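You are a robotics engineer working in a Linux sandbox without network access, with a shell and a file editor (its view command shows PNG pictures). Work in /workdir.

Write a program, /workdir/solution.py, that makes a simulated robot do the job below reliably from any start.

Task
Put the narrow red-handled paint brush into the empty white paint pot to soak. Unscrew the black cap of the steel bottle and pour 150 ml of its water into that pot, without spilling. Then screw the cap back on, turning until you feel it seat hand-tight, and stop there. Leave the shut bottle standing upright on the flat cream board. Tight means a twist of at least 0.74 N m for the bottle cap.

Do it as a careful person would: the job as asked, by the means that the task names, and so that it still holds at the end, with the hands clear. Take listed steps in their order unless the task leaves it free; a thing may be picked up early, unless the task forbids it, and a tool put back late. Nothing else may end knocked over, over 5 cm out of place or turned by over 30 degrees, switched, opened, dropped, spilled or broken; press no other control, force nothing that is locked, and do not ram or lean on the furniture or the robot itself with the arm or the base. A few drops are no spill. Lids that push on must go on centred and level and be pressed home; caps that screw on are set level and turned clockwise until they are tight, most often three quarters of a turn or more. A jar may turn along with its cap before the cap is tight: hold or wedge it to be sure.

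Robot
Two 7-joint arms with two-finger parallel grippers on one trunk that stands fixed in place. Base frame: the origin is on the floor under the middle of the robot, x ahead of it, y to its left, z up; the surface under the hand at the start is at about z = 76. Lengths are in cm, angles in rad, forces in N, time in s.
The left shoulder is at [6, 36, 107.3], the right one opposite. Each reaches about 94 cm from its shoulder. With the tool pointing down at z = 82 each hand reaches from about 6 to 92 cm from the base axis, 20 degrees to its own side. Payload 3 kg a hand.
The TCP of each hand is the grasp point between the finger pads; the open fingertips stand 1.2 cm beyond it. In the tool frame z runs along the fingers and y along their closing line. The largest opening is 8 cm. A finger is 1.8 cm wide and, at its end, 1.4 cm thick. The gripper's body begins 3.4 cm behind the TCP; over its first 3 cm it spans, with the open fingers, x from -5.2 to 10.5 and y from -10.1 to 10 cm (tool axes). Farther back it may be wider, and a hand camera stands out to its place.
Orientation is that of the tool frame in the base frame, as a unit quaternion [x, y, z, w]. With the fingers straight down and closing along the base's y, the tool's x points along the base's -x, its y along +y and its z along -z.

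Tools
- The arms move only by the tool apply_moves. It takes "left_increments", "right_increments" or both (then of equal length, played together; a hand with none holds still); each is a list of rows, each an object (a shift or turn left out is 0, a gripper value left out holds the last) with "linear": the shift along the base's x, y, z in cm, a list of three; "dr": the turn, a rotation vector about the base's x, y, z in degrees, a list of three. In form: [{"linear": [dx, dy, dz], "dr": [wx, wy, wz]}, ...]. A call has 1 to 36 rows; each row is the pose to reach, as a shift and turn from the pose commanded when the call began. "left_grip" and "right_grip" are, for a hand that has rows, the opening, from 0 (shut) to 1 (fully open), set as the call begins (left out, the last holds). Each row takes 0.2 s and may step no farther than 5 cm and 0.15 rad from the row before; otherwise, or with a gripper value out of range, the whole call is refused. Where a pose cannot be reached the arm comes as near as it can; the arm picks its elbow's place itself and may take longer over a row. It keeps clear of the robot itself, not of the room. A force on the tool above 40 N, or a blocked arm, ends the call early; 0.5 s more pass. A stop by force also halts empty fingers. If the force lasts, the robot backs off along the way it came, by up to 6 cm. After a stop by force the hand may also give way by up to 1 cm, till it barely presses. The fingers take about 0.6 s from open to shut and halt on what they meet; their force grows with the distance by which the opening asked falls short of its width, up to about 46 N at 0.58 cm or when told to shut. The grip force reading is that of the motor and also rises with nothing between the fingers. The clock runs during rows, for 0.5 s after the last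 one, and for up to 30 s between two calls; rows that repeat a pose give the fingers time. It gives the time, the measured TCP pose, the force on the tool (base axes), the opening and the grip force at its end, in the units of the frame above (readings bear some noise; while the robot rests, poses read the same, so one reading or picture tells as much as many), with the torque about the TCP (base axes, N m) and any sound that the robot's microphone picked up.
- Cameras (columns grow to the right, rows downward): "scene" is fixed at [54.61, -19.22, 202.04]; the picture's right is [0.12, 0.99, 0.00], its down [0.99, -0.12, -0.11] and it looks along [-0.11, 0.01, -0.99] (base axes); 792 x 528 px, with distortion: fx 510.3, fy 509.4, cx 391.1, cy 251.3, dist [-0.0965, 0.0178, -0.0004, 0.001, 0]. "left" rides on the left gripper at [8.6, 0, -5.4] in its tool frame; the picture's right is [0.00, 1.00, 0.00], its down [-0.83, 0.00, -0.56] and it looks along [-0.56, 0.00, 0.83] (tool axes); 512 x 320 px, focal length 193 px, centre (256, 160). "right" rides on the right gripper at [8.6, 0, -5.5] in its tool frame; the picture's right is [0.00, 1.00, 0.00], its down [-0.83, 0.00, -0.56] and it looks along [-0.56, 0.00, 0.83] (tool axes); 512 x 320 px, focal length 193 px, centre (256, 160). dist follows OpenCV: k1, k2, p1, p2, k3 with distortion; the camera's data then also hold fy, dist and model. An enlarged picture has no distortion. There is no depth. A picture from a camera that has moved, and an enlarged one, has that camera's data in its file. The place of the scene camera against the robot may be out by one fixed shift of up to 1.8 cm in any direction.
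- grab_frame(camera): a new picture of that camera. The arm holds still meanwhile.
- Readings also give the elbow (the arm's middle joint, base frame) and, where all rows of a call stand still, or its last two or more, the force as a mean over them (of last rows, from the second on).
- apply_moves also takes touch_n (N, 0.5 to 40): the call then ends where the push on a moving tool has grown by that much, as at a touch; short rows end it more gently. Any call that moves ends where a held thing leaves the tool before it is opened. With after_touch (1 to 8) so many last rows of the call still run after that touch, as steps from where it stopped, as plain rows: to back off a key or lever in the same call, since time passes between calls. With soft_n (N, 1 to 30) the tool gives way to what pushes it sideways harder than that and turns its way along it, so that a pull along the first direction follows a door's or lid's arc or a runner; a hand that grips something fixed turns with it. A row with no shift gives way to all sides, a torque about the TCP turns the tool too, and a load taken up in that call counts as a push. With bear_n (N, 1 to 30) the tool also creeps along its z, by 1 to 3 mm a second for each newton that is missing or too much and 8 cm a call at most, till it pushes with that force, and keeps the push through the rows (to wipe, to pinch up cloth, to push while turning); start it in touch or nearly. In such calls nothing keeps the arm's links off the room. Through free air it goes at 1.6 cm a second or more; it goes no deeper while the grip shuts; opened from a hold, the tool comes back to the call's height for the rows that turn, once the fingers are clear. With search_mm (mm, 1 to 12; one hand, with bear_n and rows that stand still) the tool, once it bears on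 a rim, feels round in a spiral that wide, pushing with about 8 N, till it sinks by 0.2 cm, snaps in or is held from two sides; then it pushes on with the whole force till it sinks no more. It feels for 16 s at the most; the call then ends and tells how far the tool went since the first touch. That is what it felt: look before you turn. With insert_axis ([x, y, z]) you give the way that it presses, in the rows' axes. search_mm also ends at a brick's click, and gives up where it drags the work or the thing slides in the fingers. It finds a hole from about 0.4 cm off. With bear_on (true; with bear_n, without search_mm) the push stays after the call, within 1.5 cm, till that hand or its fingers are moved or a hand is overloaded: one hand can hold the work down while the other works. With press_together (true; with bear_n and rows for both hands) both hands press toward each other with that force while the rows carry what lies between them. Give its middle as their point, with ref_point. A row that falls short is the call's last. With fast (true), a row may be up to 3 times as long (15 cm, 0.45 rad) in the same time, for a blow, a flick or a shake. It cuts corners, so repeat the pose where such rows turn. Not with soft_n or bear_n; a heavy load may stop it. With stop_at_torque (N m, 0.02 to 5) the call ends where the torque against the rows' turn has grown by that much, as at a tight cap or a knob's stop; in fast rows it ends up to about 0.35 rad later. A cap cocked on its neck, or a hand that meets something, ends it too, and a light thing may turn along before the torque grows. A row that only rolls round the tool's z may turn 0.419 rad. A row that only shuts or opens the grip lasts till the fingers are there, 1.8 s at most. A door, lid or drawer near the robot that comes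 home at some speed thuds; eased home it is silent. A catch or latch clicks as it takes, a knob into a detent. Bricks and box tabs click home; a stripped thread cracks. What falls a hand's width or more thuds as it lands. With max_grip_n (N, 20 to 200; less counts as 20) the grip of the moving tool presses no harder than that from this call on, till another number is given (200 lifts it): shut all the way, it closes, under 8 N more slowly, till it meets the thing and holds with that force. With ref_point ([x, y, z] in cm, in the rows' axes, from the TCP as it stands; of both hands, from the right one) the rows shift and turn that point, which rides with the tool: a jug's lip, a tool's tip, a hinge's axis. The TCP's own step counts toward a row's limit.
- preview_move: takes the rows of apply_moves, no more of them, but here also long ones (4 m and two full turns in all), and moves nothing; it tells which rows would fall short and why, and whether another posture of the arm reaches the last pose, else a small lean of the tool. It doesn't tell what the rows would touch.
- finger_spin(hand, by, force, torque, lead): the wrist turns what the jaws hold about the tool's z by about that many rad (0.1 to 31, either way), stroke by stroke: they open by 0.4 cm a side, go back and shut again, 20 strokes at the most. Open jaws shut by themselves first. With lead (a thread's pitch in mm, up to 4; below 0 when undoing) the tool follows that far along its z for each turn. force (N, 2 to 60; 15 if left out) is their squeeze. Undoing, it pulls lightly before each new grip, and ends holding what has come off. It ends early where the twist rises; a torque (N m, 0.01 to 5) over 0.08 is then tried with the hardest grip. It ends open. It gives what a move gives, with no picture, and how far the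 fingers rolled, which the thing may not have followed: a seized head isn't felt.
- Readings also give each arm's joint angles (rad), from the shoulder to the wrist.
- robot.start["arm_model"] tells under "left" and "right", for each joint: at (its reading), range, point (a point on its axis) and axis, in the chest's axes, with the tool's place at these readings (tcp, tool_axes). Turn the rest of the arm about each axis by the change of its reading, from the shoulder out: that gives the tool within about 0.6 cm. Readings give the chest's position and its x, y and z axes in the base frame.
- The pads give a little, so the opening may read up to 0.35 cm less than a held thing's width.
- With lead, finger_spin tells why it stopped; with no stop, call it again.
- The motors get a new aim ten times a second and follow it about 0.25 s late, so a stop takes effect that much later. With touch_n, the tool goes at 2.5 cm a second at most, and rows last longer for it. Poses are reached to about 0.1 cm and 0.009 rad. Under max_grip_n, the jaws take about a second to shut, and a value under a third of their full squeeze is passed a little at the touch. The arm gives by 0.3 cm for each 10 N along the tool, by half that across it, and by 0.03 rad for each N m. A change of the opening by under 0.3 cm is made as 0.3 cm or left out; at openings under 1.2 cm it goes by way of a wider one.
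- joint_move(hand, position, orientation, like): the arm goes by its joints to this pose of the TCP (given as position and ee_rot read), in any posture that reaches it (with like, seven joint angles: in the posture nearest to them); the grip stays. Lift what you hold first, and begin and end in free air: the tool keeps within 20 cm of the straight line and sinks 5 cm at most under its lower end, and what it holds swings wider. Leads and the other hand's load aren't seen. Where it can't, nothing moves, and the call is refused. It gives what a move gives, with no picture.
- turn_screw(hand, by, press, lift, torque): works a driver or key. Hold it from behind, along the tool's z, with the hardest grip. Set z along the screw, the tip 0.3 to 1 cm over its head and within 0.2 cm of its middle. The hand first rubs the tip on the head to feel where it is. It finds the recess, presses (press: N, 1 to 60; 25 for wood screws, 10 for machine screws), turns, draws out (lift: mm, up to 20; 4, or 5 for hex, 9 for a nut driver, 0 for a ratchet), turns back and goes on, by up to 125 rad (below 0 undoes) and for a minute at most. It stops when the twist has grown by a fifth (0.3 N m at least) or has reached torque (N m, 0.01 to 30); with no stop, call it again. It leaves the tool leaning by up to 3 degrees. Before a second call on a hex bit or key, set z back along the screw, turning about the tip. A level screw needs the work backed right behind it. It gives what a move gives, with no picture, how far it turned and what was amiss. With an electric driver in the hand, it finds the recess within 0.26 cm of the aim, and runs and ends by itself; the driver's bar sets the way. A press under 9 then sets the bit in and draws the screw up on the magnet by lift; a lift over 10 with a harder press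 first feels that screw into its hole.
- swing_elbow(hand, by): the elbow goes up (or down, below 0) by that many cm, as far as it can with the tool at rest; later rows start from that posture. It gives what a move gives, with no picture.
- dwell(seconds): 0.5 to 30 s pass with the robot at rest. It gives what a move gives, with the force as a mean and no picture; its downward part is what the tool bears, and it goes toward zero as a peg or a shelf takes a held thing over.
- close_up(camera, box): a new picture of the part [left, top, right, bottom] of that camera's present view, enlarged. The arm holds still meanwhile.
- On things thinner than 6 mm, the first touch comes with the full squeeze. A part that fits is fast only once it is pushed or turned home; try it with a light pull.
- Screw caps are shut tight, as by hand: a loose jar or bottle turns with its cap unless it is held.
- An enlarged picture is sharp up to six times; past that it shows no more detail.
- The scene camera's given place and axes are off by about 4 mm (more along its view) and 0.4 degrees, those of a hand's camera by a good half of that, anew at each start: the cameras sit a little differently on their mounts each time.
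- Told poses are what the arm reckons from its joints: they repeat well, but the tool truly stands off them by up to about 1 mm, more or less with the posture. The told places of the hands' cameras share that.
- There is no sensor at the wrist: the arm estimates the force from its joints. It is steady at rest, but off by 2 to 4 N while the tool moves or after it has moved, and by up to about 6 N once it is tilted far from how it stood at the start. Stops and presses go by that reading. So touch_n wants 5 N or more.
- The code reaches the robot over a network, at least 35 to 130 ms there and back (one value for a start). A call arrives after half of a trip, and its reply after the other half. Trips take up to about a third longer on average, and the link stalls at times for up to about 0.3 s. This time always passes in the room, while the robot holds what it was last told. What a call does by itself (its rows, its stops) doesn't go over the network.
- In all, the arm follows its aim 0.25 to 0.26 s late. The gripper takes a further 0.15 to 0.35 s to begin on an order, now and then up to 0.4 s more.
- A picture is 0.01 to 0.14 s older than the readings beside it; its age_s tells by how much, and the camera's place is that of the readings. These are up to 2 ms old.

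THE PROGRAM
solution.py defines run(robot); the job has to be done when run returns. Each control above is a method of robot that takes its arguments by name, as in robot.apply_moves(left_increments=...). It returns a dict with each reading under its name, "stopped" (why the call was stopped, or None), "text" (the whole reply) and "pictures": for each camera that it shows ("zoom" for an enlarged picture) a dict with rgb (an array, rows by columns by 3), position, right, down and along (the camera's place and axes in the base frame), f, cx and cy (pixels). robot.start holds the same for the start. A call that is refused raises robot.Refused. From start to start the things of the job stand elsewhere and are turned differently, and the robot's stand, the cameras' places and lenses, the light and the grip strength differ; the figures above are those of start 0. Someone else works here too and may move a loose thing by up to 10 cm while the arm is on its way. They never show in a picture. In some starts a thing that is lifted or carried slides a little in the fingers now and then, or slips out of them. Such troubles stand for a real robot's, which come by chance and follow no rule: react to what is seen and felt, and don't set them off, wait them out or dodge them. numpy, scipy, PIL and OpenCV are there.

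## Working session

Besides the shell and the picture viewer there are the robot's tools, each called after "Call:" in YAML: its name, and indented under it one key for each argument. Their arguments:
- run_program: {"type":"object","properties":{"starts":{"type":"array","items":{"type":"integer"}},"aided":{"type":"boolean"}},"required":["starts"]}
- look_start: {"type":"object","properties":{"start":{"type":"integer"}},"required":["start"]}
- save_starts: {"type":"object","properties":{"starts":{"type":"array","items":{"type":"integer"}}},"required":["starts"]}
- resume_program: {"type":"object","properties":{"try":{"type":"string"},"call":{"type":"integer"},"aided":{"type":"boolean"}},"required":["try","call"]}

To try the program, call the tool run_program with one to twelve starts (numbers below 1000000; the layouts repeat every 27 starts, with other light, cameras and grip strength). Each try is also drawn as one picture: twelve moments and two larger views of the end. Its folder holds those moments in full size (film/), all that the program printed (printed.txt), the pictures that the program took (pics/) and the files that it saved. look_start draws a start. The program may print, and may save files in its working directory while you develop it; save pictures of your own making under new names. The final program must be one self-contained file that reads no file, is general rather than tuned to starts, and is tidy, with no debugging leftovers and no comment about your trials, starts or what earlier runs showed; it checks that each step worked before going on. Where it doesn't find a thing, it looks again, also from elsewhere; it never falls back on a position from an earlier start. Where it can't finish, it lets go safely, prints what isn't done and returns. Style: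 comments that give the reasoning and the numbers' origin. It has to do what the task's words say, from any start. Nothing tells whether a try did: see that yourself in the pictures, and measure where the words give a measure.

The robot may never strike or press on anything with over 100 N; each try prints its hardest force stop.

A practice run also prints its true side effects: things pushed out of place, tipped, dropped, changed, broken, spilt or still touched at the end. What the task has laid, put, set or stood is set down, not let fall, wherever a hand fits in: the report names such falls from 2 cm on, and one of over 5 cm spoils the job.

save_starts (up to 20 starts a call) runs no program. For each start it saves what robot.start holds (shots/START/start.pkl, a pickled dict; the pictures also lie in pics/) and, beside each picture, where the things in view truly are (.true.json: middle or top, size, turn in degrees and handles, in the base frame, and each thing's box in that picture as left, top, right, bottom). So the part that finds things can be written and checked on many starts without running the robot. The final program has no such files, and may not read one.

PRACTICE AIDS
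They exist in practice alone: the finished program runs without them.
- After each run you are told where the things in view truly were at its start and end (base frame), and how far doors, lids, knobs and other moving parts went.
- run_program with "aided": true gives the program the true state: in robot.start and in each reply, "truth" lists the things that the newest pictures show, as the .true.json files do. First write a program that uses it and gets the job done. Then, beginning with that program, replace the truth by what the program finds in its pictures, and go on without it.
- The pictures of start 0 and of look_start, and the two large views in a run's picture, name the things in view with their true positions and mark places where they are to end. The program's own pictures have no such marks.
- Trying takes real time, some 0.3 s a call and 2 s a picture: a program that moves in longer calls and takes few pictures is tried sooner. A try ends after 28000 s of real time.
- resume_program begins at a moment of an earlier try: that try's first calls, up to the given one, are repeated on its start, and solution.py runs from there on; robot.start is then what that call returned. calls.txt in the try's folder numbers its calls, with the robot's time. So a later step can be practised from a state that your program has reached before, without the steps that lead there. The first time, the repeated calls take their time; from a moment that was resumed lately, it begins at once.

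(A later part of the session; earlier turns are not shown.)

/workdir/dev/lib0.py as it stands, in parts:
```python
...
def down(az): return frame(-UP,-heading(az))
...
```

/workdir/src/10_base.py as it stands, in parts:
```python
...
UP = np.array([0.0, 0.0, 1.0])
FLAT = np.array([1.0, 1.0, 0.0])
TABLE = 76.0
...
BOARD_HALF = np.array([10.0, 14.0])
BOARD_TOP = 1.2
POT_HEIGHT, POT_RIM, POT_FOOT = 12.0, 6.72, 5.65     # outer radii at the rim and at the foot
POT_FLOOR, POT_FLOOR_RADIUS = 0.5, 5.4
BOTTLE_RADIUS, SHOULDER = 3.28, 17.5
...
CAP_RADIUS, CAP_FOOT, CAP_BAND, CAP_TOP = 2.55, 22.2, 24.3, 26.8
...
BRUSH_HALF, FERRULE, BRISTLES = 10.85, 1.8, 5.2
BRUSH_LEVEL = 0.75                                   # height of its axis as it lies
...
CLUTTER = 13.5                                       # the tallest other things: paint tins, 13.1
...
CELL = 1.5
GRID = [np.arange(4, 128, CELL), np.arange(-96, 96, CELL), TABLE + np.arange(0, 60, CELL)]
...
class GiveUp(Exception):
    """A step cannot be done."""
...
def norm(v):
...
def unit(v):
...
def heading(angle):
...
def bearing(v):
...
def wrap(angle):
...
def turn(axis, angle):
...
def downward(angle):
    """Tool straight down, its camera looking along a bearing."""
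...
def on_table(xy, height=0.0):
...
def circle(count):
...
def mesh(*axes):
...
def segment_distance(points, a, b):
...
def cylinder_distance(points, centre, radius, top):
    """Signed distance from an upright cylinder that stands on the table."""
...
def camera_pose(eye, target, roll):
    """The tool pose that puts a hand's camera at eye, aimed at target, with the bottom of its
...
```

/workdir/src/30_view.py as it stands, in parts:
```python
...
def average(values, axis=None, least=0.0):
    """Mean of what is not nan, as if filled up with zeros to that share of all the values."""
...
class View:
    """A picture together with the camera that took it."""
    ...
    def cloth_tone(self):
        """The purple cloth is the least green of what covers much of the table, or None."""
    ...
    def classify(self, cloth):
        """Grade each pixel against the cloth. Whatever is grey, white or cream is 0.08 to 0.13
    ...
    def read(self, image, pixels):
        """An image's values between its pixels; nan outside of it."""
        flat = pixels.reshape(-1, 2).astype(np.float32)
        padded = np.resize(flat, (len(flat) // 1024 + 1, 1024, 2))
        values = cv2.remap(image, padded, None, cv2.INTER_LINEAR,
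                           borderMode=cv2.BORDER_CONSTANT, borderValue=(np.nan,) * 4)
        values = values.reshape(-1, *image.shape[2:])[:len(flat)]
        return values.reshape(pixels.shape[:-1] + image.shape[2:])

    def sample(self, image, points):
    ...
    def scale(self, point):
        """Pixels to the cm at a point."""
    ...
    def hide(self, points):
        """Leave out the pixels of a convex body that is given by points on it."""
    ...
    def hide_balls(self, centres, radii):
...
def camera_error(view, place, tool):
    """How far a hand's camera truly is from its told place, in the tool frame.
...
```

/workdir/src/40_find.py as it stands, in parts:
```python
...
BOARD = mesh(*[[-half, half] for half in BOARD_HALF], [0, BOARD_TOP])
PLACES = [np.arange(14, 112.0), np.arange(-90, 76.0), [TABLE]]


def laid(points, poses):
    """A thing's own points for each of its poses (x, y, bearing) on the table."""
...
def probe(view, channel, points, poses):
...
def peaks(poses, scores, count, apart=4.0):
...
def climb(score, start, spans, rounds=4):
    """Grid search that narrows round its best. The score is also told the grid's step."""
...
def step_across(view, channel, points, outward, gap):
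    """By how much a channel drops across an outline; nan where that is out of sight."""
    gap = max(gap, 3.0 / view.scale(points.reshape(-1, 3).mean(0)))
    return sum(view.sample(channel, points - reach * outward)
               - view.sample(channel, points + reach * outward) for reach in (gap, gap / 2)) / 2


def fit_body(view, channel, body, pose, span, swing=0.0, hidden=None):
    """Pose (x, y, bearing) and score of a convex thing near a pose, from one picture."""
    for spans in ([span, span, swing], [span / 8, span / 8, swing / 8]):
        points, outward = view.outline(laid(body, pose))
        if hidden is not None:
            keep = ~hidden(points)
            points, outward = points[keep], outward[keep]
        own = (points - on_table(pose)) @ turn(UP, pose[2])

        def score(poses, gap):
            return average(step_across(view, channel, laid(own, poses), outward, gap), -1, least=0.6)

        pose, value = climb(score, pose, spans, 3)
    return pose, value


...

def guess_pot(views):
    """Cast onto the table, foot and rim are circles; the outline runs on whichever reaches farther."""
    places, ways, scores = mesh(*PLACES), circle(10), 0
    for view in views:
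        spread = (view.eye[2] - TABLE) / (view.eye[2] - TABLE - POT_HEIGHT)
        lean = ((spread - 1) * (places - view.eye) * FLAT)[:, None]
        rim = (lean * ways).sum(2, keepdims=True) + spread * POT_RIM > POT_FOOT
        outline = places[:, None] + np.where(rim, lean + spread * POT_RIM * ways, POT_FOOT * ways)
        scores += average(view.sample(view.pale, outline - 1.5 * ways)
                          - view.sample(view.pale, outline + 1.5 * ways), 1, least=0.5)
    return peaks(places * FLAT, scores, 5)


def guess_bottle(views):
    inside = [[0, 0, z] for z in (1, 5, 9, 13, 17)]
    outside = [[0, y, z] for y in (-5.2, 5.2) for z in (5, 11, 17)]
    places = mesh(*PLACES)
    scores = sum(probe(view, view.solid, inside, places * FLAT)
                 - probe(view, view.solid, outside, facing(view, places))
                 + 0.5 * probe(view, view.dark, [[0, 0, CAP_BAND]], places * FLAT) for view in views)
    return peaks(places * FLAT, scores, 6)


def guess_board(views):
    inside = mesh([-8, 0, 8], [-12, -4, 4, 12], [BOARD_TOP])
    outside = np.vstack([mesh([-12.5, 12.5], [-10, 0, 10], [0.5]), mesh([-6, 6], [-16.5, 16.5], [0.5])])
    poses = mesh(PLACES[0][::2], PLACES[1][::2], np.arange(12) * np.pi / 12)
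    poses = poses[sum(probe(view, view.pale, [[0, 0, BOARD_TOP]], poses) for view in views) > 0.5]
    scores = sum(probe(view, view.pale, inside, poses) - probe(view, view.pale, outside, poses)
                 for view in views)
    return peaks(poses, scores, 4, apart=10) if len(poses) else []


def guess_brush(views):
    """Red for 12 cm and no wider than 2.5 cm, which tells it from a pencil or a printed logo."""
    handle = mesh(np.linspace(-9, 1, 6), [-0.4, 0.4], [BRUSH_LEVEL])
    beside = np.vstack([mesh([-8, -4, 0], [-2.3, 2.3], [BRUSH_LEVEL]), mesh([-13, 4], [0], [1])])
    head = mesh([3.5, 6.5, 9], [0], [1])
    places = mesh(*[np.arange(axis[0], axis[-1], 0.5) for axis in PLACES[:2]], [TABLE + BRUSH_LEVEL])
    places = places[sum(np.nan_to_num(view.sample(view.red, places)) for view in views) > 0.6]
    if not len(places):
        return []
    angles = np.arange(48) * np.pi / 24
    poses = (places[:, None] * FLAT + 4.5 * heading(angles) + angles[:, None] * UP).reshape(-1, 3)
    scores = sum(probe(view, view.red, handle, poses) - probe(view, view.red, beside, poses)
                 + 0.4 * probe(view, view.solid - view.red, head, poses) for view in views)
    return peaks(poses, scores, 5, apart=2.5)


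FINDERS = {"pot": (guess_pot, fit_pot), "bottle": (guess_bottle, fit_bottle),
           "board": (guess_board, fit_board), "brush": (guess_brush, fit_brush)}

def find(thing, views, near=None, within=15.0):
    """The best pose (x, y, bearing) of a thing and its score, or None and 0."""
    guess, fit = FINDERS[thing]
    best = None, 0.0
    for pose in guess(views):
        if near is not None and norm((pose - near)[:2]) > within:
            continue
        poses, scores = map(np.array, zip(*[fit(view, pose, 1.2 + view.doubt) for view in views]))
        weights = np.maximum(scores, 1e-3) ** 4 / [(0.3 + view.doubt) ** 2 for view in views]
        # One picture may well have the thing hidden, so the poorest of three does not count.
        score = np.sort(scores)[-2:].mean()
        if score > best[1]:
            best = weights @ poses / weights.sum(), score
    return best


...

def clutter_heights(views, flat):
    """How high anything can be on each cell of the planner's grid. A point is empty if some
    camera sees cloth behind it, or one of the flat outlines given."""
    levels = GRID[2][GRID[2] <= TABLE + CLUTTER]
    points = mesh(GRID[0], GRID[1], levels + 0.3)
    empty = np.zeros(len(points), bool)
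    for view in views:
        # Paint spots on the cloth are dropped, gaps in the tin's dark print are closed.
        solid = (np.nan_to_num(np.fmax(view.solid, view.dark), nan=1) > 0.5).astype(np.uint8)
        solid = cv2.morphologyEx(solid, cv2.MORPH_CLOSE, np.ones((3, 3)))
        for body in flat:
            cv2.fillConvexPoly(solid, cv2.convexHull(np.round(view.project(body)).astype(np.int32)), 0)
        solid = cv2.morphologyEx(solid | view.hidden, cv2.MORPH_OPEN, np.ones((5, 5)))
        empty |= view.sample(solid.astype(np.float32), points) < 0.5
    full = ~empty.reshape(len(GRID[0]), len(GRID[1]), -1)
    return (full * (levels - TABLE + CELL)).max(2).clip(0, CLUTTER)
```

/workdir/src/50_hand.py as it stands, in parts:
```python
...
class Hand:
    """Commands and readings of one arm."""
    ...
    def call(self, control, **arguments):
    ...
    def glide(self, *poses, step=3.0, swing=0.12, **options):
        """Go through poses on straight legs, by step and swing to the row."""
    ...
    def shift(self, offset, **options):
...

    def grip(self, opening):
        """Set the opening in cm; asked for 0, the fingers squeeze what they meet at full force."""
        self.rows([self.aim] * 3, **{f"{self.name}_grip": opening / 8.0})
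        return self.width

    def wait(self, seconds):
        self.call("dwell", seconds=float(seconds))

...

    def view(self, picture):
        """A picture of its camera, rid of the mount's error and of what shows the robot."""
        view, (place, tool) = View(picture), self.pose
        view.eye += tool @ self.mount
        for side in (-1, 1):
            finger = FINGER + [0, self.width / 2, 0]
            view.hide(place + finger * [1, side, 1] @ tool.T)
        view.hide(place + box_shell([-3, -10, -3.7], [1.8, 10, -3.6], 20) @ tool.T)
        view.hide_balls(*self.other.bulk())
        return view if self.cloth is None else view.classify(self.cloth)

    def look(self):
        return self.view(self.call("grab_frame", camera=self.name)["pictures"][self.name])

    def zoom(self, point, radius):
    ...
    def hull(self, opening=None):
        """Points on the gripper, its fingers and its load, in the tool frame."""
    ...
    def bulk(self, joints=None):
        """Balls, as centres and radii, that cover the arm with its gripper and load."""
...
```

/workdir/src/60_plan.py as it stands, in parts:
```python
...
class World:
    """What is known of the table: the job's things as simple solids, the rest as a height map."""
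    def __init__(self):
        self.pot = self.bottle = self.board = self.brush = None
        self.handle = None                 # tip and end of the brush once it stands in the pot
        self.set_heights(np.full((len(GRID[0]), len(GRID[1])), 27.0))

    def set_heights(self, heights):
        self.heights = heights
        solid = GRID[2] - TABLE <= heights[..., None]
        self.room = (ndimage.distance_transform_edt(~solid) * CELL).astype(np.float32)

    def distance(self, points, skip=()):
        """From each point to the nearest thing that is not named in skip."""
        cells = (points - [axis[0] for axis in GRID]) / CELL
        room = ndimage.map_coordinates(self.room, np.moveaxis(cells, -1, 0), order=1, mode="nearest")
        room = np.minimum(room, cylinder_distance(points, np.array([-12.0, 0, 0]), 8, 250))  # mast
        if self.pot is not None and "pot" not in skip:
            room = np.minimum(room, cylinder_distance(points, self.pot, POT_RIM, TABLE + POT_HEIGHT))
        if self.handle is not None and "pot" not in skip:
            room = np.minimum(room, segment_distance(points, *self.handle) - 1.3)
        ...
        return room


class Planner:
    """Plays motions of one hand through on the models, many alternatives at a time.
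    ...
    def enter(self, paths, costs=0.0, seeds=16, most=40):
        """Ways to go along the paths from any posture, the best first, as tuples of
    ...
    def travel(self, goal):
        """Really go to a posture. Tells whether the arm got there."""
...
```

View /workdir/dev/v.png

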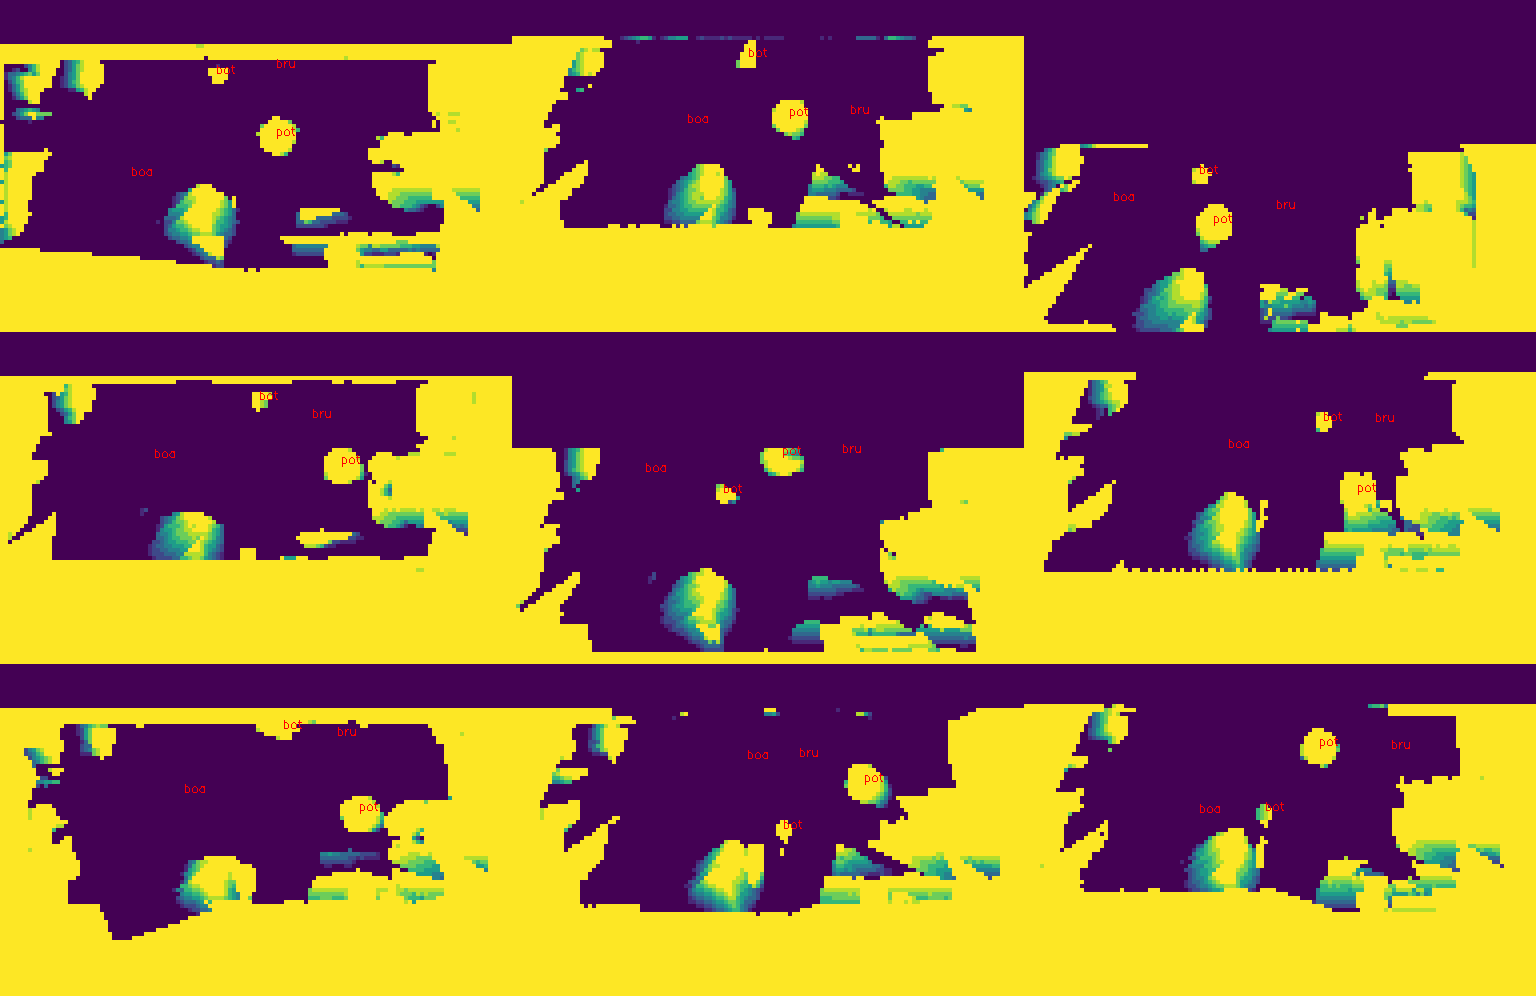

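```bash
cd /workdir; python3 - <<'E'
s=open('src/40_find.py').read()
s=s.replace("PLACES = [np.arange(14, 112.0), np.arange(-90, 76.0), [TABLE]]\n","")
s=s.replace("def guess_pot(views):","def guess_pot(views, places):").replace("places, ways, scores = mesh(*PLACES), circle(10), 0","ways, scores = circle(10), 0")
s=s.replace("def guess_bottle(views):","def guess_bottle(views, places):").replace("    places = mesh(*PLACES)\n","")
s=s.replace("def guess_board(views):","def guess_board(views, places):")
s=s.replace("""    poses = mesh(PLACES[0][::2], PLACES[1][::2], np.arange(12) * np.pi / 12)
    poses = poses[sum(probe(view, view.pale, [[0, 0, BOARD_TOP]], poses) for view in views) > 0.5]
""","""    places = places[::3]
    places = places[sum(np.nan_to_num(view.sample(view.pale, places)) for view in views) > 0.5]
    poses = (places[:, None] * FLAT + np.outer(np.arange(12) * np.pi / 12, UP)).reshape(-1, 3)
""").replace("peaks(poses, scores, 4, apart=10) if len(poses) else []","peaks(poses, scores, 4, apart=10)")
s=s.replace("def guess_brush(views):","def guess_brush(views, places):")
s=s.replace("""    places = mesh(*[np.arange(axis[0], axis[-1], 0.5) for axis in PLACES[:2]], [TABLE + BRUSH_LEVEL])
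""","""    places = (places[:, None] + mesh([0, 0.5], [0, 0.5], [BRUSH_LEVEL])).reshape(-1, 3)
""").replace("""    if not len(places):
        return []
    angles""","    angles")
old=s[s.index('def find('):s.index('def clutter_heights')]
new='''def find(thing, views, near=None):
    """The best pose (x, y, bearing) of a thing and its score, anywhere or near where it was."""
    guess, fit = FINDERS[thing]
    places = mesh(np.arange(14, 115.0), np.arange(-90, 76.0), [TABLE])
    if near is not None:
        places = places[norm((places - near)[:, :2]) < 21]
    best = None, 0.0
    for pose in guess(views, places):
        poses, scores = map(np.array, zip(*[fit(view, pose, 1.2 + view.doubt) for view in views]))
        errors = [view.doubt + 0.006 * norm(view.eye - on_table(pose)) for view in views]
        weights = np.maximum(scores, 1e-3) ** 4 / np.square(errors)
        # A picture may well have the thing hidden, so the poorest ones count for little.
        score = 0.7 * scores.max() + 0.3 * np.sort(scores)[-2:].min()
        if score > best[1]:
            best = weights @ poses / weights.sum(), score
    return best


def find_leaning_brush(views, pot):
    """Tip and end of the brush as it stands on the pot's floor and leans on its rim, and how
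    red its handle then is. Put in upside down, it would show no red above the rim."""
    def ends(trials):
        tip = pot + trials * FLAT + (POT_FLOOR + 0.4) * UP
        rest = pot + (POT_RIM - 0.8) * heading(trials[:, 2]) + (POT_HEIGHT + 0.4) * UP
        return tip, tip + 2 * BRUSH_HALF * unit(rest - tip)

    def score(trials, _):
        tip, end = ends(trials)
        points = end[:, None] + np.linspace(0.6, 9, 8)[:, None] * unit(tip - end)[:, None]
        values = []
        for view in views:
            beside = 1.7 * unit(np.cross(end - tip, end - view.eye))[:, None]
            around = [points + beside, points - beside, (end + unit(end - tip))[:, None]]
            values.append(average(view.sample(view.red, points), 1, least=0.5)
                          - average(view.sample(view.red, np.hstack(around)), 1))
        return np.sort(values, 0)[-2:].mean(0) - np.maximum(norm(trials[:, :2]) - 5, 0)

    trials = mesh(np.arange(-4.5, 5, 1.5), np.arange(-4.5, 5, 1.5), np.arange(0, 2 * np.pi, 0.07))
    best, value = climb(score, trials[score(trials, 0).argmax()], [1.0, 1.0, 0.07], 2)
    return np.array(ends(best[None]))[:, 0], value


def table_edges(views):
    """The least and the greatest x at which most of what can be seen is cloth."""
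    xs = np.arange(10, 128.0)
    points = mesh(xs, np.arange(-40, 40.0), [TABLE])
    solid = np.fmin.reduce([view.sample(np.maximum(view.solid, view.dark), points) for view in views])
    cloth = average(1 - solid.reshape(len(xs), -1), 1, least=0.15)
    return xs[np.argmax(cloth > 0.65)], xs[-1 - np.argmax(cloth[::-1] > 0.3)]


'''
s=s.replace(old,new)
s=s.replace("""    empty = np.zeros(len(points), bool)
""","""    votes = np.zeros(len(points), int)
""").replace("        empty |= view.sample(","        votes += view.sample(")
s=s.replace("""    full = ~empty.reshape(len(GRID[0]), len(GRID[1]), -1)
    return (full * (levels - TABLE + CELL)).max(2).clip(0, CLUTTER)
""","""    votes = votes.reshape(len(GRID[0]), len(GRID[1]), -1)
    heights = ((votes == 0) * (levels - TABLE + CELL)).max(2).clip(0, CLUTTER)
    return np.where(votes[..., 0] >= 2, 0, heights)          # nothing floats above bare cloth
""")
s=s.replace('''    gap = max(gap, 3.0 / view.scale(points.reshape(-1, 3).mean(0)))''','''    gap = max(gap, 3.0 / view.scale(points.reshape(-1, 3).mean(0)))       # 3 px of blur''')
s=s.replace('''            points, outward = points[keep], outward[keep]
''','''            points, outward = points[keep], outward[keep]
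        if len(points) < 10:
            return pose, 0.0
''')
open('src/40_find.py','w').write(s)

s=open('src/30_view.py').read()
s=s.replace("padded = np.resize(flat, (len(flat) // 1024 + 1, 1024, 2))","padded = np.resize(flat, (len(flat) // 1024 + 1, 1024, 2))       # remap wants a block")
open('src/30_view.py','w').write(s)

s=open('src/50_hand.py').read()
s=s.replace("""        view.hide_balls(*self.other.bulk())
""","""        view.hide_balls(*self.other.bulk())
        if not with_load:
            view.hide(place + self.load @ tool.T)
""").replace("def view(self, picture):","def view(self, picture, with_load=False):")
s=s.replace("""    def look(self):
        return self.view(self.call("grab_frame", camera=self.name)["pictures"][self.name])
""","""    def picture(self):
        return self.call("grab_frame", camera=self.name)["pictures"][self.name]

    def look(self, with_load=False):
        return self.view(self.picture(), with_load)
""")
s=s.replace("""    def grip(self""","""    def feel(self, offset, force=6.0):
        \"\"\"Creep until something is touched; tells whether it was. Stops come 0.25 s late, which
        at 0.15 cm to the row adds some 10 N.\"\"\"
        return not self.shift(offset, step=0.15, touch_n=force)

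    def grip(self""")
s=s.replace("""    def wait(self""","""    def release(self, opening=8.0):
        self.load = np.zeros((0, 3))
        self.grip(opening)

    def wait(self""")
open('src/50_hand.py','w').write(s)

s=open('src/60_plan.py').read()
old=s[s.index('        self.pot = self.bottle'):s.index('    def set_heights')]
s=s.replace(old,'''        self.poses = {}                    # (x, y, bearing) of the things that stand on the table
        self.handle = None                 # tip and end of the brush in the pot, from the pot's foot
        self.set_heights(np.full((len(GRID[0]), len(GRID[1])), CAP_TOP))

    def foot(self, thing):
        return on_table(self.poses[thing])

''')
old=s[s.index('        if self.pot is not None'):s.index('class Planner')]
s=s.replace(old,'''        for thing, radius, height in (("pot", POT_RIM, POT_HEIGHT), ("bottle", 3.5, CAP_TOP)):
            if thing in self.poses and thing not in skip:
                room = np.minimum(room, cylinder_distance(points, self.foot(thing), radius, TABLE + height))
        if self.handle is not None:
            room = np.minimum(room, segment_distance(points - self.foot("pot"), *self.handle) - 1.3)
        return room

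    def free_spots(self, radius, skip):
        """Places with so much bare cloth all round them. They lie no nearer to the table's front
        than the pot, the board or the bottle does, as the cloth hangs over that edge."""
        nearest = min(self.poses[thing][0] for thing in ("pot", "board", "bottle"))
        spots = mesh(np.arange(nearest, 90, 4), np.arange(-40, 41, 4), [TABLE])
        over = spots[:, None] + np.vstack([circle(8) * radius / 2, circle(16) * radius]) + 3 * UP
        on_board = np.abs((spots - self.foot("board")) @ turn(UP, self.poses["board"][2]))[:, :2]
        return spots[(self.distance(over, skip).min(1) > 2.5) & (on_board > BOARD_HALF + radius).any(1)]


''')
s=s.replace("        self.heights = heights\n","")
open('src/60_plan.py','w').write(s)
E
cat > src/70_job.py <<'E'
# ------------------------------------------------------------------------ keeping an eye on it

# Lowest scores that count as found. Other things on the table fit these outlines less well.
SURE = {"pot": 0.5, "bottle": 0.55, "board": 0.58, "brush": 0.68}


class Bench:
    """The two hands, the cameras and what they have found."""

    def __init__(self, robot):
        readings = dict(robot.start)
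        self.robot, self.world = robot, World()
        self.left, self.right = self.hands = [Hand(robot, name, readings) for name in ("left", "right")]
        self.left.other, self.right.other = self.right, self.left
        self.scene_cloth = None
        views = [self.scene(robot.start["pictures"]["scene"])]
        views += [hand.view(robot.start["pictures"][hand.name]) for hand in self.hands]
        tones = [view.cloth_tone() for view in views]
        views = [view.classify(tone) for view, tone in zip(views, tones) if tone is not None]
        self.edge = table_edges(views)[0] if views else 25.0

    def scene(self, picture=None):
        view = View(picture or self.left.call("grab_frame", camera="scene")["pictures"]["scene"])
        view.doubt = 1.5
        for hand in self.hands:
            view.hide_balls(*hand.bulk())
        return view if self.scene_cloth is None else view.classify(self.scene_cloth)

    def go(self, hand, poses, costs=0.0):
        """Bring a hand to the best of these poses by a free way. Tells whether it got there."""
        planner = Planner(hand, self.world)
        ways = planner.enter([[pose] for pose in poses], costs)
        return any(planner.travel(joints) for _, _, joints, _ in ways[:3])

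    def park(self, hand, variant=0):
        """High up on its own side, where its camera has the table in view. From over the front
        edge, tall things show against the cloth and not against the pale floor."""
        ahead, aside = [(4, 32), (22, 14), (12, 52)][variant % 3]
        side = hand.arm.side
        poses = [camera_pose(np.array([min(self.edge + ahead, 58) + more, side * aside - 4, 134]),
                             np.array([self.edge + 36, side * aside * 0.7 - 4, TABLE]), 0.0)
                 for more in (0, 5, 10)]
        return self.go(hand, poses, [0, 1, 2])

    def survey(self, things):
        """Find things anywhere on the table and map the rest of it, with both hands empty."""
        for variant in range(3):
            views = []
            for hand in self.hands:
                self.park(hand, variant)
            for hand in self.hands:
                picture = hand.picture()
                if hand.cloth is None:
                    error, score = camera_error(View(picture), *hand.pose)
                    hand.mount = error if score > 0.35 else hand.mount
                    hand.cloth = hand.view(picture).cloth_tone()
                views += [hand.view(picture)] if hand.cloth is not None else []
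            view = self.scene()
            self.scene_cloth = view.cloth_tone() if self.scene_cloth is None else self.scene_cloth
            views += [view.classify(self.scene_cloth)] if self.scene_cloth is not None else []
            found = {thing: find(thing, views) for thing in things} if views else {}
            found = {thing: pose for thing, (pose, score) in found.items() if score > SURE[thing]}
            self.world.poses.update(found)
            things = [thing for thing in things if thing not in found]
            if views and (not variant or found):
                self.map_clutter(views)
            if not things:
                return
        raise GiveUp(f"cannot see the {' or the '.join(things)}")

    def map_clutter(self, views):
        poses = self.world.poses
        flat = {"board": mesh([-11, 11], [-15, 15], [0, 1.2]), "brush": mesh([-12, 12], [-2, 2], [0, 1.5])}
        heights = clutter_heights(views, [laid(flat[thing], poses[thing]) for thing in flat if thing in poses])
        cells = mesh(GRID[0], GRID[1]).reshape(*heights.shape, 2)
        for thing, radius in (("pot", POT_RIM + 2.5), ("bottle", BOTTLE_RADIUS + 3.5)):
            if thing in poses:
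                heights[norm(cells - poses[thing][:2]) < radius] = 0
        self.edge, back = table_edges(views)
        heights[GRID[0] < self.edge + 3] = 0
        heights[GRID[0] > max(back, self.edge + 65) + 3] = 99        # the wall behind the table
        self.world.set_heights(heights)

    def locate(self, thing, hand):
        """Look at a thing again, with this hand's camera and, if that won't do, with the others.
        Gives how far it is from where it was thought to be; infinite if it is not seen."""
        old, views = self.world.poses[thing], []
        for look in (hand.look, hand.other.look, self.scene):
            views.append(look())
            pose, score = find(thing, views, old)
            if score > SURE[thing]:
                self.world.poses[thing] = pose
                swung = 8 * abs(wrap(pose[2] - old[2])) if thing == "brush" else 0
                return norm((pose - old)[:2]) + swung
        return np.inf


E
cat > src/72_brush.py <<'E'
# --------------------------------------------------------------------------------- the brush

BRUSH = mesh(np.linspace(-BRUSH_HALF, BRUSH_HALF, 9), [-1.3, 1.3], [0.6])
# Grips as (place along the brush, lean of the tool toward the handle's end, camera's bearing).
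# Only the last 5 cm of the handle stay outside the pot. The camera meets the table at 0.37 rad.
SOAK_GRIPS = [(-8.5, lean, camera) for lean in (0.3, 0.15, 0.0) for camera in (0.0, np.pi)]
SHIFT_GRIPS = [(place, lean, camera) for place in (-7.0, 0.0, 3.5) for lean in (-0.3, 0.0, 0.3)
               for camera in (0.0, np.pi)]


def grip_on_brush(grip):
    """The tool's pose in the brush's frame, with the fingertips 0.3 cm above the table."""
    place, lean, camera = grip
    return np.array([place, 0, 0.75 + 0.5 * abs(lean)]), turn([0, 1, 0], -lean) @ downward(camera)


def holding_brush(middle, axes, grip):
    place, tool = grip_on_brush(grip)
    return middle + axes @ place, axes @ tool


def pick_path(pose, grip):
    place, tool = holding_brush(on_table(pose, BRUSH_LEVEL), turn(UP, pose[2]), grip)
    return [(place + height * UP, tool) for height in (16, 6, 0)]


def soak_path(pot, side, grip):
    """Straight down, already leaning toward side as it will rest: at 52 degrees with its tip
    3.6 cm off the middle, the brush ends 0.4 cm from both the floor and the rim."""
    axes = turn(UP, side + np.pi) @ turn([0, 1, 0], np.radians(52))
    tip = pot - 3.6 * heading(side) + (POT_FLOOR + 0.6) * UP
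    place, tool = holding_brush(tip - BRUSH_HALF * axes[:, 0], axes, grip)
    return [(place + offset, tool) for offset in (15 * UP, 2 * UP, 0, -7 * tool[:, 2] + 2 * UP)]


def best_per_path(ways):
    best = {}
    for way in ways:
        best.setdefault(way[1], way)
    return best


class BrushWork:
    """Stands the brush in the pot, bristles down."""

    def __init__(self, bench):
        self.bench, self.world = bench, bench.world

    def planner(self, hand):
        return Planner(hand, self.world, hull=hand.hull(5.0), margin=0.5)

    def picks(self, hand, pose, grips):
        paths = [pick_path(pose, grip) for grip in grips]
        return best_per_path(self.planner(hand).enter(paths, most=500))

    def soaks(self, hand, grip):
        """The handle is best left pointing away from the right arm, which will bring the bottle."""
        pot, sides = self.world.foot("pot"), np.arange(12) * np.pi / 6
        costs = 0.5 * np.abs(wrap(sides - bearing(pot - self.bench.right.arm.shoulder)))
        ways = self.planner(hand).enter([soak_path(pot, side, grip) for side in sides], costs, seeds=8)
        return [(cost, sides[index], joints) for cost, index, joints, _ in ways]

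    def plan(self, pose):
        """(hand, grip, posture to begin from) to take the brush as it lies right into the pot."""
        options = []
        for hand in self.bench.hands:
            for index, (cost, _, joints, _) in self.picks(hand, pose, SOAK_GRIPS).items():
                grip = SOAK_GRIPS[index]
                options += [(cost + more, hand, grip, joints) for more, _, _ in self.soaks(hand, grip)[:1]]
        return min(options, key=lambda option: option[0])[1:] if options else None

    def pick(self, hand, grip, joints):
        """Look twice on the way down, since the brush may have been moved meanwhile."""
        if not Planner(hand, self.world).travel(joints):
            return False
        hand.grip(5.0)
        for stage in (1, 2):
            if self.bench.locate("brush", hand) > 2.5:
                hand.shift(10 * (stage - 1) * UP)
                return False
            path = pick_path(self.world.poses["brush"], grip)
            hand.glide((path[stage][0] + (stage - 1) * UP, path[stage][1]), step=2.0)
        hand.glide(path[2], step=0.3, touch_n=8.0)
        held = 1.0 < hand.grip(0.0) < 3.0
        if held:
            place, tool = grip_on_brush(grip)
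            hand.load = (BRUSH - place) @ tool
            held = hand.glide(path[1], path[0], step=2.0) and hand.width > 1.0
        if not held:
            hand.release(5.0)
            hand.glide(path[0])
        return held

    def put_in(self, hand, grip):
        for _ in range(4):
            way = next((way for way in self.soaks(hand, grip)[:3] if hand.width > 1.0
                        and Planner(hand, self.world).travel(way[2])), None)
            if way is None or hand.width < 1.0:
                return False
            if self.bench.locate("pot", hand) > 2.0:
                continue
            above, near, inside, away = soak_path(self.world.foot("pot"), way[1], grip)
            if hand.glide(above) and hand.glide(near, step=0.5, touch_n=6.0):
                hand.feel(inside[0] - near[0])
                hand.release(4.5)
                hand.glide(away, (away[0] + 8 * UP, away[1]), step=1.5)
                return True
            hand.glide(above)
        return False

    def lay_down(self, hand, grip, poses):
        """Lay the held brush at the first of these poses that it can be brought to."""
        for pose in poses:
            path = pick_path(pose, grip)
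            ways = self.planner(hand).enter([path])
            if ways and Planner(hand, self.world).travel(ways[0][2]):
                hand.glide((path[2][0] + 2 * UP, path[2][1]), step=1.5)
                hand.feel(-2 * UP)
                hand.release(5.0)
                hand.glide(path[0])
                self.world.poses["brush"] = pose
                return True
        return False

    def resting_poses(self, hand):
        """Free places for the brush, those first that lie at an easy reach."""
        spots = self.world.free_spots(6.0, ())
        spots = spots[np.argsort(np.abs(norm((spots - hand.arm.shoulder)[:, :2]) - 55))[:12]]
        poses = [spot * FLAT + angle * UP for spot in spots for angle in np.arange(8) * np.pi / 4]
        return [pose for pose in poses if self.world.distance(laid(BRUSH + 3 * UP, pose)).min() > 3]

    def bring_nearer(self):
        """The handle's end is out of reach: take the brush wherever it can be, and lay it better."""
        options = [(way[0], hand, SHIFT_GRIPS[index], way[2]) for hand in self.bench.hands
                   for index, way in self.picks(hand, self.world.poses["brush"], SHIFT_GRIPS).items()]
        if not options:
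            raise GiveUp("the brush is out of reach")
        _, hand, grip, joints = min(options, key=lambda option: option[0])
        if self.pick(hand, grip, joints):
            good = (pose for pose in self.resting_poses(hand)
                    if self.picks(hand, pose, [grip]) and self.plan(pose))
            self.lay_down(hand, grip, good)

    def stands_in_pot(self):
        bench = self.bench
        views = [bench.left.look(), bench.right.look(), bench.scene()]
        pose, score = find("pot", views, self.world.poses["pot"])
        if score > SURE["pot"]:
            self.world.poses["pot"] = pose
        ends, score = find_leaning_brush(views, self.world.foot("pot"))
        self.world.handle = ends - self.world.foot("pot") if score > 0.55 else None
        return self.world.handle is not None

    def run(self):
        for _ in range(8):
            plan = self.plan(self.world.poses["brush"])
            if plan is None:
                self.bring_nearer()
            elif self.pick(*plan):
                hand, grip, _ = plan
                if not self.put_in(hand, grip) and hand.width > 1.0:
                    self.lay_down(hand, grip, self.resting_poses(hand))
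            for hand in self.bench.hands:
                if len(hand.load) and hand.width > 1.0:
                    raise GiveUp("no place for the brush can be reached")
                hand.release()
                self.bench.park(hand)
            if self.stands_in_pot():
                del self.world.poses["brush"]
                return
            self.bench.survey(["brush", "pot", "bottle"])
        raise GiveUp("the brush does not stay in the pot")


E
cat > /tmp/a.py <<'E'
exec(open('/workdir/dev/off.py').read())
for n in range(27):
    B,T,views=bench(n); t0=time.time(); w=BrushWork(B); p=w.plan(T['brush'])
    if p: s=w.soaks(p[0],p[1])[0]; print(n,B.edge,table_edges(views)[1],p[0].name,np.round(p[1],2),p[2],'soak',round(s[0],2),np.degrees(s[1]).round(),s[2],f'{time.time()-t0:.1f}s')
    else: print(n,'none',[(h.name,[(SHIFT_GRIPS[i],round(w_[0],1)) for i,w_ in w.picks(h,T['brush'],SHIFT_GRIPS).items()]) for h in B.hands])
E
cat >> dev/off.py <<'E'
def bench(n):
    r,L,R,views,T=survey(n)
    B=Bench(r); B.left.readings.update(L.readings)
    for h in B.hands: h.aim=h.pose
    B.world.poses.update({k:v*([1,1,0] if k in('pot','bottle') else 1) for k,v in T.items()}); B.map_clutter(views)
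    return B,T,views
E
python3 /tmp/a.py
```

```text
0 none [('left', [((-7.0, 0.0, 3.141592653589793), np.float64(0.8)), ((0.0, 0.3, 3.141592653589793), np.float64(0.8)), ((3.5, 0.3, 3.141592653589793), np.float64(1.0)), ((-7.0, -0.3, 3.141592653589793), np.float64(1.1)), ((0.0, 0.0, 3.141592653589793), np.float64(1.3)), ((3.5, 0.3, 0.0), np.float64(1.5)), ((0.0, 0.3, 0.0), np.float64(1.6)), ((-7.0, 0.0, 0.0), np.float64(1.7)), ((3.5, 0.0, 3.141592653589793), np.float64(1.7)), ((0.0, -0.3, 3.141592653589793), np.float64(1.9)), ((0.0, -0.3, 0.0), np.float64(2.1)), ((3.5, -0.3, 0.0), np.float64(2.2)), ((3.5, -0.3, 3.141592653589793), np.float64(2.2))]), ('right', [((3.5, 0.0, 0.0), np.float64(0.8)), ((0.0, 0.0, 0.0), np.float64(0.8)), ((-7.0, 0.0, 0.0), np.float64(0.8)), ((3.5, -0.3, 0.0), np.float64(0.8)), ((0.0, -0.3, 0.0), np.float64(0.8)), ((-7.0, -0.3, 0.0), np.float64(0.8)), ((3.5, 0.3, 0.0), np.float64(0.9)), ((0.0, 0.3, 0.0), np.float64(0.9)), ((0.0, -0.3, 3.141592653589793), np.float64(1.5)), ((0.0, 0.3, 3.141592653589793), np.float64(1.7)), ((-7.0, 0.0, 3.141592653589793), np.float64(1.7)), ((3.5, 0.3, 3.141592653589793), np.float64(2.0)), ((3.5, -0.3, 3.141592653589793), np.float64(2.1)), ((3.5, 0.0, 3.141592653589793), np.float64(2.1))])]
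1 none [('left', []), ('right', [((3.5, 0.0, 3.141592653589793), np.float64(0.8)), ((0.0, 0.0, 3.141592653589793), np.float64(0.8)), ((-7.0, 0.0, 3.141592653589793), np.float64(0.8)), ((3.5, 0.3, 3.141592653589793), np.float64(0.8)), ((0.0, 0.3, 3.141592653589793), np.float64(0.8)), ((-7.0, -0.3, 3.141592653589793), np.float64(0.8)), ((0.0, -0.3, 3.141592653589793), np.float64(0.8)), ((3.5, -0.3, 3.141592653589793), np.float64(0.9)), ((0.0, 0.0, 0.0), np.float64(0.9)), ((3.5, 0.0, 0.0), np.float64(0.9)), ((-7.0, 0.0, 0.0), np.float64(0.9)), ((3.5, 0.3, 0.0), np.float64(0.9)), ((0.0, 0.3, 0.0), np.float64(0.9)), ((-7.0, -0.3, 0.0), np.float64(0.9)), ((0.0, -0.3, 0.0), np.float64(0.9)), ((3.5, -0.3, 0.0), np.float64(0.9)), ((-7.0, 0.3, 3.141592653589793), np.float64(1.4)), ((-7.0, 0.3, 0.0), np.float64(1.5))])]
2 none [('left', [((0.0, 0.3, 3.141592653589793), np.float64(0.8)), ((3.5, 0.3, 3.141592653589793), np.float64(0.8)), ((0.0, 0.0, 3.141592653589793), np.float64(0.8)), ((0.0, 0.0, 0.0), np.float64(0.9)), ((3.5, 0.3, 0.0), np.float64(0.9)), ((3.5, 0.0, 3.141592653589793), np.float64(1.1)), ((3.5, 0.0, 0.0), np.float64(1.2)), ((0.0, -0.3, 0.0), np.float64(1.3)), ((0.0, -0.3, 3.141592653589793), np.float64(1.3)), ((3.5, -0.3, 0.0), np.float64(1.5)), ((3.5, -0.3, 3.141592653589793), np.float64(1.9))]), ('right', [((3.5, 0.0, 3.141592653589793), np.float64(0.8)), ((3.5, -0.3, 3.141592653589793), np.float64(0.9)), ((0.0, -0.3, 3.141592653589793), np.float64(0.9)), ((3.5, 0.0, 0.0), np.float64(0.9)), ((3.5, -0.3, 0.0), np.float64(0.9)), ((0.0, -0.3, 0.0), np.float64(0.9)), ((0.0, 0.0, 3.141592653589793), np.float64(1.3)), ((0.0, 0.0, 0.0), np.float64(1.4))])]
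3 none [('left', [((3.5, -0.3, 0.0), np.float64(1.1)), ((3.5, -0.3, 3.141592653589793), np.float64(1.3)), ((0.0, -0.3, 0.0), np.float64(1.6)), ((0.0, -0.3, 3.141592653589793), np.float64(1.7)), ((3.5, 0.0, 0.0), np.float64(1.9)), ((3.5, 0.0, 3.141592653589793), np.float64(2.0))]), ('right', [((0.0, 0.3, 3.141592653589793), np.float64(1.1)), ((0.0, 0.3, 0.0), np.float64(1.1)), ((3.5, 0.3, 0.0), np.float64(1.2)), ((3.5, 0.3, 3.141592653589793), np.float64(1.2)), ((-7.0, 0.0, 0.0), np.float64(1.2)), ((-7.0, -0.3, 0.0), np.float64(1.3)), ((-7.0, -0.3, 3.141592653589793), np.float64(1.3)), ((0.0, -0.3, 0.0), np.float64(1.8)), ((0.0, -0.3, 3.141592653589793), np.float64(1.9))])]
4 none [('left', [((3.5, -0.3, 3.141592653589793), np.float64(0.9)), ((3.5, -0.3, 0.0), np.float64(1.1)), ((0.0, -0.3, 3.141592653589793), np.float64(1.8)), ((0.0, -0.3, 0.0), np.float64(1.9))]), ('right', [((3.5, -0.3, 3.141592653589793), np.float64(1.1)), ((3.5, -0.3, 0.0), np.float64(1.2)), ((0.0, -0.3, 3.141592653589793), np.float64(1.9)), ((0.0, -0.3, 0.0), np.float64(1.9))])]
5 19.0 105.0 left [-8.5  0.   0. ] [ 0.96 -0.17  0.24  2.66  0.07  0.65  1.26] soak 0.33 60.0 [ 0.51  0.05  0.02  2.12 -0.99  1.23 -1.08] 0.7s
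6 45.0 127.0 left [-8.5   0.15  0.  ] [-0.04  0.41  0.2   1.85  0.01  1.01 -2.55] soak 0.16 30.0 [ 0.33  0.62  0.19  1.33 -0.94  0.95 -1.68] 0.3s
7 23.0 111.0 right [-8.5  0.   0. ] [ 1.25  0.71 -0.01  1.38  0.    1.05 -3.3 ] soak 0.56 90.0 [0.76 0.29 0.29 1.89 1.17 0.38 1.59] 0.3s
8 18.0 106.0 left [-8.5   0.3   3.14] [ 0.96  0.03  0.17  2.37 -0.23  0.98 -0.53] soak 0.8 30.0 [ 0.31  0.12 -0.13  2.05 -0.68  0.61  1.21] 0.4s
9 18.0 106.0 left [-8.5  0.   0. ] [ 1.1  -0.25  0.12  2.74  0.05  0.64  1.15] soak 0.22 60.0 [ 0.31 -0.4   0.    2.61 -1.09  1.05 -1.14] 0.5s
10 19.0 106.0 right [-8.5  0.   0. ] [ 1.25  0.75 -0.02  1.3   0.01  1.09  1.81] soak 0.82 30.0 [ 0.94  0.94 -0.36  1.03  0.09  0.32 -2.88] 0.2s
11 none [('left', [((3.5, -0.3, 0.0), np.float64(1.0)), ((0.0, -0.3, 0.0), np.float64(1.3)), ((3.5, 0.0, 0.0), np.float64(1.5)), ((-7.0, -0.3, 0.0), np.float64(1.8)), ((0.0, 0.0, 0.0), np.float64(1.8)), ((3.5, 0.3, 0.0), np.float64(1.8)), ((3.5, 0.3, 3.141592653589793), np.float64(1.8)), ((0.0, 0.3, 3.141592653589793), np.float64(2.0)), ((0.0, 0.3, 0.0), np.float64(2.0)), ((-7.0, 0.3, 3.141592653589793), np.float64(2.2))]), ('right', [((0.0, 0.0, 3.141592653589793), np.float64(0.8)), ((3.5, 0.0, 3.141592653589793), np.float64(0.8)), ((3.5, 0.3, 3.141592653589793), np.float64(0.8)), ((-7.0, -0.3, 3.141592653589793), np.float64(0.8)), ((0.0, -0.3, 3.141592653589793), np.float64(0.8)), ((3.5, -0.3, 3.141592653589793), np.float64(0.8)), ((0.0, 0.3, 3.141592653589793), np.float64(1.0)), ((-7.0, 0.0, 3.141592653589793), np.float64(1.0)), ((3.5, -0.3, 0.0), np.float64(1.3)), ((0.0, -0.3, 0.0), np.float64(1.3)), ((-7.0, -0.3, 0.0), np.float64(1.9))])]
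12 none [('left', [((3.5, -0.3, 0.0), np.float64(1.2)), ((0.0, -0.3, 0.0), np.float64(1.4)), ((0.0, -0.3, 3.141592653589793), np.float64(1.6)), ((3.5, 0.0, 0.0), np.float64(1.6)), ((-7.0, -0.3, 0.0), np.float64(1.7)), ((3.5, 0.3, 3.141592653589793), np.float64(1.7)), ((0.0, 0.0, 0.0), np.float64(1.8)), ((0.0, 0.3, 3.141592653589793), np.float64(1.8)), ((-7.0, -0.3, 3.141592653589793), np.float64(1.8)), ((0.0, 0.0, 3.141592653589793), np.float64(1.8)), ((-7.0, 0.0, 0.0), np.float64(1.9)), ((-7.0, 0.0, 3.141592653589793), np.float64(1.9)), ((-7.0, 0.3, 3.141592653589793), np.float64(2.0)), ((3.5, 0.3, 0.0), np.float64(2.0)), ((0.0, 0.3, 0.0), np.float64(2.1))]), ('right', [((0.0, 0.0, 0.0), np.float64(0.8)), ((3.5, 0.0, 0.0), np.float64(0.8)), ((-7.0, -0.3, 0.0), np.float64(0.8)), ((3.5, -0.3, 0.0), np.float64(0.8)), ((0.0, -0.3, 0.0), np.float64(0.8)), ((3.5, 0.3, 0.0), np.float64(0.9)), ((0.0, 0.0, 3.141592653589793), np.float64(0.9)), ((-7.0, -0.3, 3.141592653589793), np.float64(0.9)), ((3.5, 0.3, 3.141592653589793), np.float64(1.0)), ((0.0, -0.3, 3.141592653589793), np.float64(1.0)), ((0.0, 0.3, 0.0), np.float64(1.1))])]
13 none [('left', []), ('right', [((3.5, -0.3, 0.0), np.float64(0.9)), ((3.5, 0.0, 0.0), np.float64(1.0)), ((3.5, -0.3, 3.141592653589793), np.float64(1.1))])]
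14 20.0 106.0 left [-8.5  0.   0. ] [ 0.93 -0.2  -0.04  2.69 -0.01  0.65 -1.07] soak 0.52 90.0 [ 0.36 -0.46  0.09  2.61 -0.76  1.5  -0.87] 0.6s
15 16.0 106.0 left [-8.5   0.15  0.  ] [ 0.07 -0.02  0.1   2.46  0.13  0.83 -2.58] soak 0.24 30.0 [ 0.37  0.1   0.17  2.05 -0.98  0.83 -1.45] 0.5s
16 none [('left', [((3.5, -0.3, 0.0), np.float64(1.2)), ((3.5, -0.3, 3.141592653589793), np.float64(1.4)), ((0.0, -0.3, 0.0), np.float64(1.6)), ((3.5, 0.0, 0.0), np.float64(1.9)), ((0.0, -0.3, 3.141592653589793), np.float64(2.2)), ((-7.0, -0.3, 0.0), np.float64(2.4))]), ('right', [])]
17 19.0 105.0 right [-8.5   0.3   3.14] [ 1.11  0.27  0.07  2.05 -0.23  1.08 -0.51] soak 0.81 60.0 [ 0.59  0.74  0.37  1.22 -0.18  0.62 -0.14] 0.5s
18 45.0 127.0 left [-8.5   0.15  0.  ] [ 0.11 -0.05 -0.14  2.51  0.21  0.73 -2.01] soak 0.27 60.0 [ 0.73  0.04 -0.03  2.08 -0.78  1.29 -1.07] 0.4s
19 20.0 111.0 left [-8.5   0.15  0.  ] [ 0.67  0.09 -0.1   2.3   0.07  0.89 -2.89] soak 0.15 60.0 [ 0.24 -0.39 -0.2   2.57 -1.06  0.87 -1.36] 0.5s
20 22.0 111.0 left [-8.5   0.15  0.  ] [ 0.15 -0.16  0.13  2.63  0.22  0.76 -2.25] soak 0.22 30.0 [ 0.31  0.23  0.14  1.89 -0.98  0.79 -1.54] 0.8s
21 16.0 106.0 left [-8.5   0.15  0.  ] [-0.05 -0.15  0.05  2.6   0.02  0.84 -3.12] soak 0.24 60.0 [ 0.18  0.1  -0.02  2.04 -0.93  0.93 -1.38] 0.4s
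22 25.0 111.0 left [-8.5  0.3  0. ] [ 0.47  0.59  0.81  1.76 -0.56  1.3  -3.3 ] soak 0.39 0.0 [ 0.72  0.7  -0.11  1.2  -0.4   0.78 -2.27] 0.7s
23 none [('left', [((0.0, 0.0, 3.141592653589793), np.float64(0.8)), ((3.5, 0.0, 3.141592653589793), np.float64(0.8)), ((0.0, 0.3, 3.141592653589793), np.float64(0.8)), ((3.5, 0.3, 3.141592653589793), np.float64(0.8)), ((-7.0, -0.3, 3.141592653589793), np.float64(0.8)), ((3.5, 0.0, 0.0), np.float64(0.8)), ((0.0, 0.0, 0.0), np.float64(0.9)), ((0.0, -0.3, 0.0), np.float64(0.9)), ((-7.0, -0.3, 0.0), np.float64(0.9)), ((3.5, 0.3, 0.0), np.float64(0.9)), ((3.5, -0.3, 0.0), np.float64(0.9)), ((0.0, 0.3, 0.0), np.float64(0.9)), ((0.0, -0.3, 3.141592653589793), np.float64(1.0)), ((-7.0, 0.0, 3.141592653589793), np.float64(1.1)), ((3.5, -0.3, 3.141592653589793), np.float64(1.1))]), ('right', [((3.5, 0.0, 3.141592653589793), np.float64(0.8)), ((0.0, -0.3, 3.141592653589793), np.float64(0.8)), ((3.5, 0.0, 0.0), np.float64(0.9)), ((0.0, -0.3, 0.0), np.float64(0.9)), ((3.5, -0.3, 3.141592653589793), np.float64(1.0)), ((3.5, -0.3, 0.0), np.float64(1.1)), ((0.0, 0.0, 3.141592653589793), np.float64(1.4)), ((0.0, 0.0, 0.0), np.float64(1.5))])]
24 25.0 111.0 left [-8.5   0.15  0.  ] [ 0.34 -0.36  0.04  2.81 -0.05  0.83 -3.48] soak 0.19 60.0 [ 0.11 -0.06 -0.15  2.25 -1.01  0.77 -1.44] 0.4s
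25 19.0 105.0 left [-8.5  0.3  0. ] [-0.22 -0.35  0.15  2.81  0.44  0.86 -2.3 ] soak 0.21 60.0 [ 0.24 -0.1   0.06  2.24 -0.72  0.98 -1.39] 0.5s
26 17.0 106.0 right [-8.5  0.   0. ] [ 1.09  0.64  0.26  1.52 -0.18  1.01 -3.29] soak 2.62 90.0 [ 0.3   0.84  0.98  1.58 -0.41  0.25 -3.55] 0.1s
```

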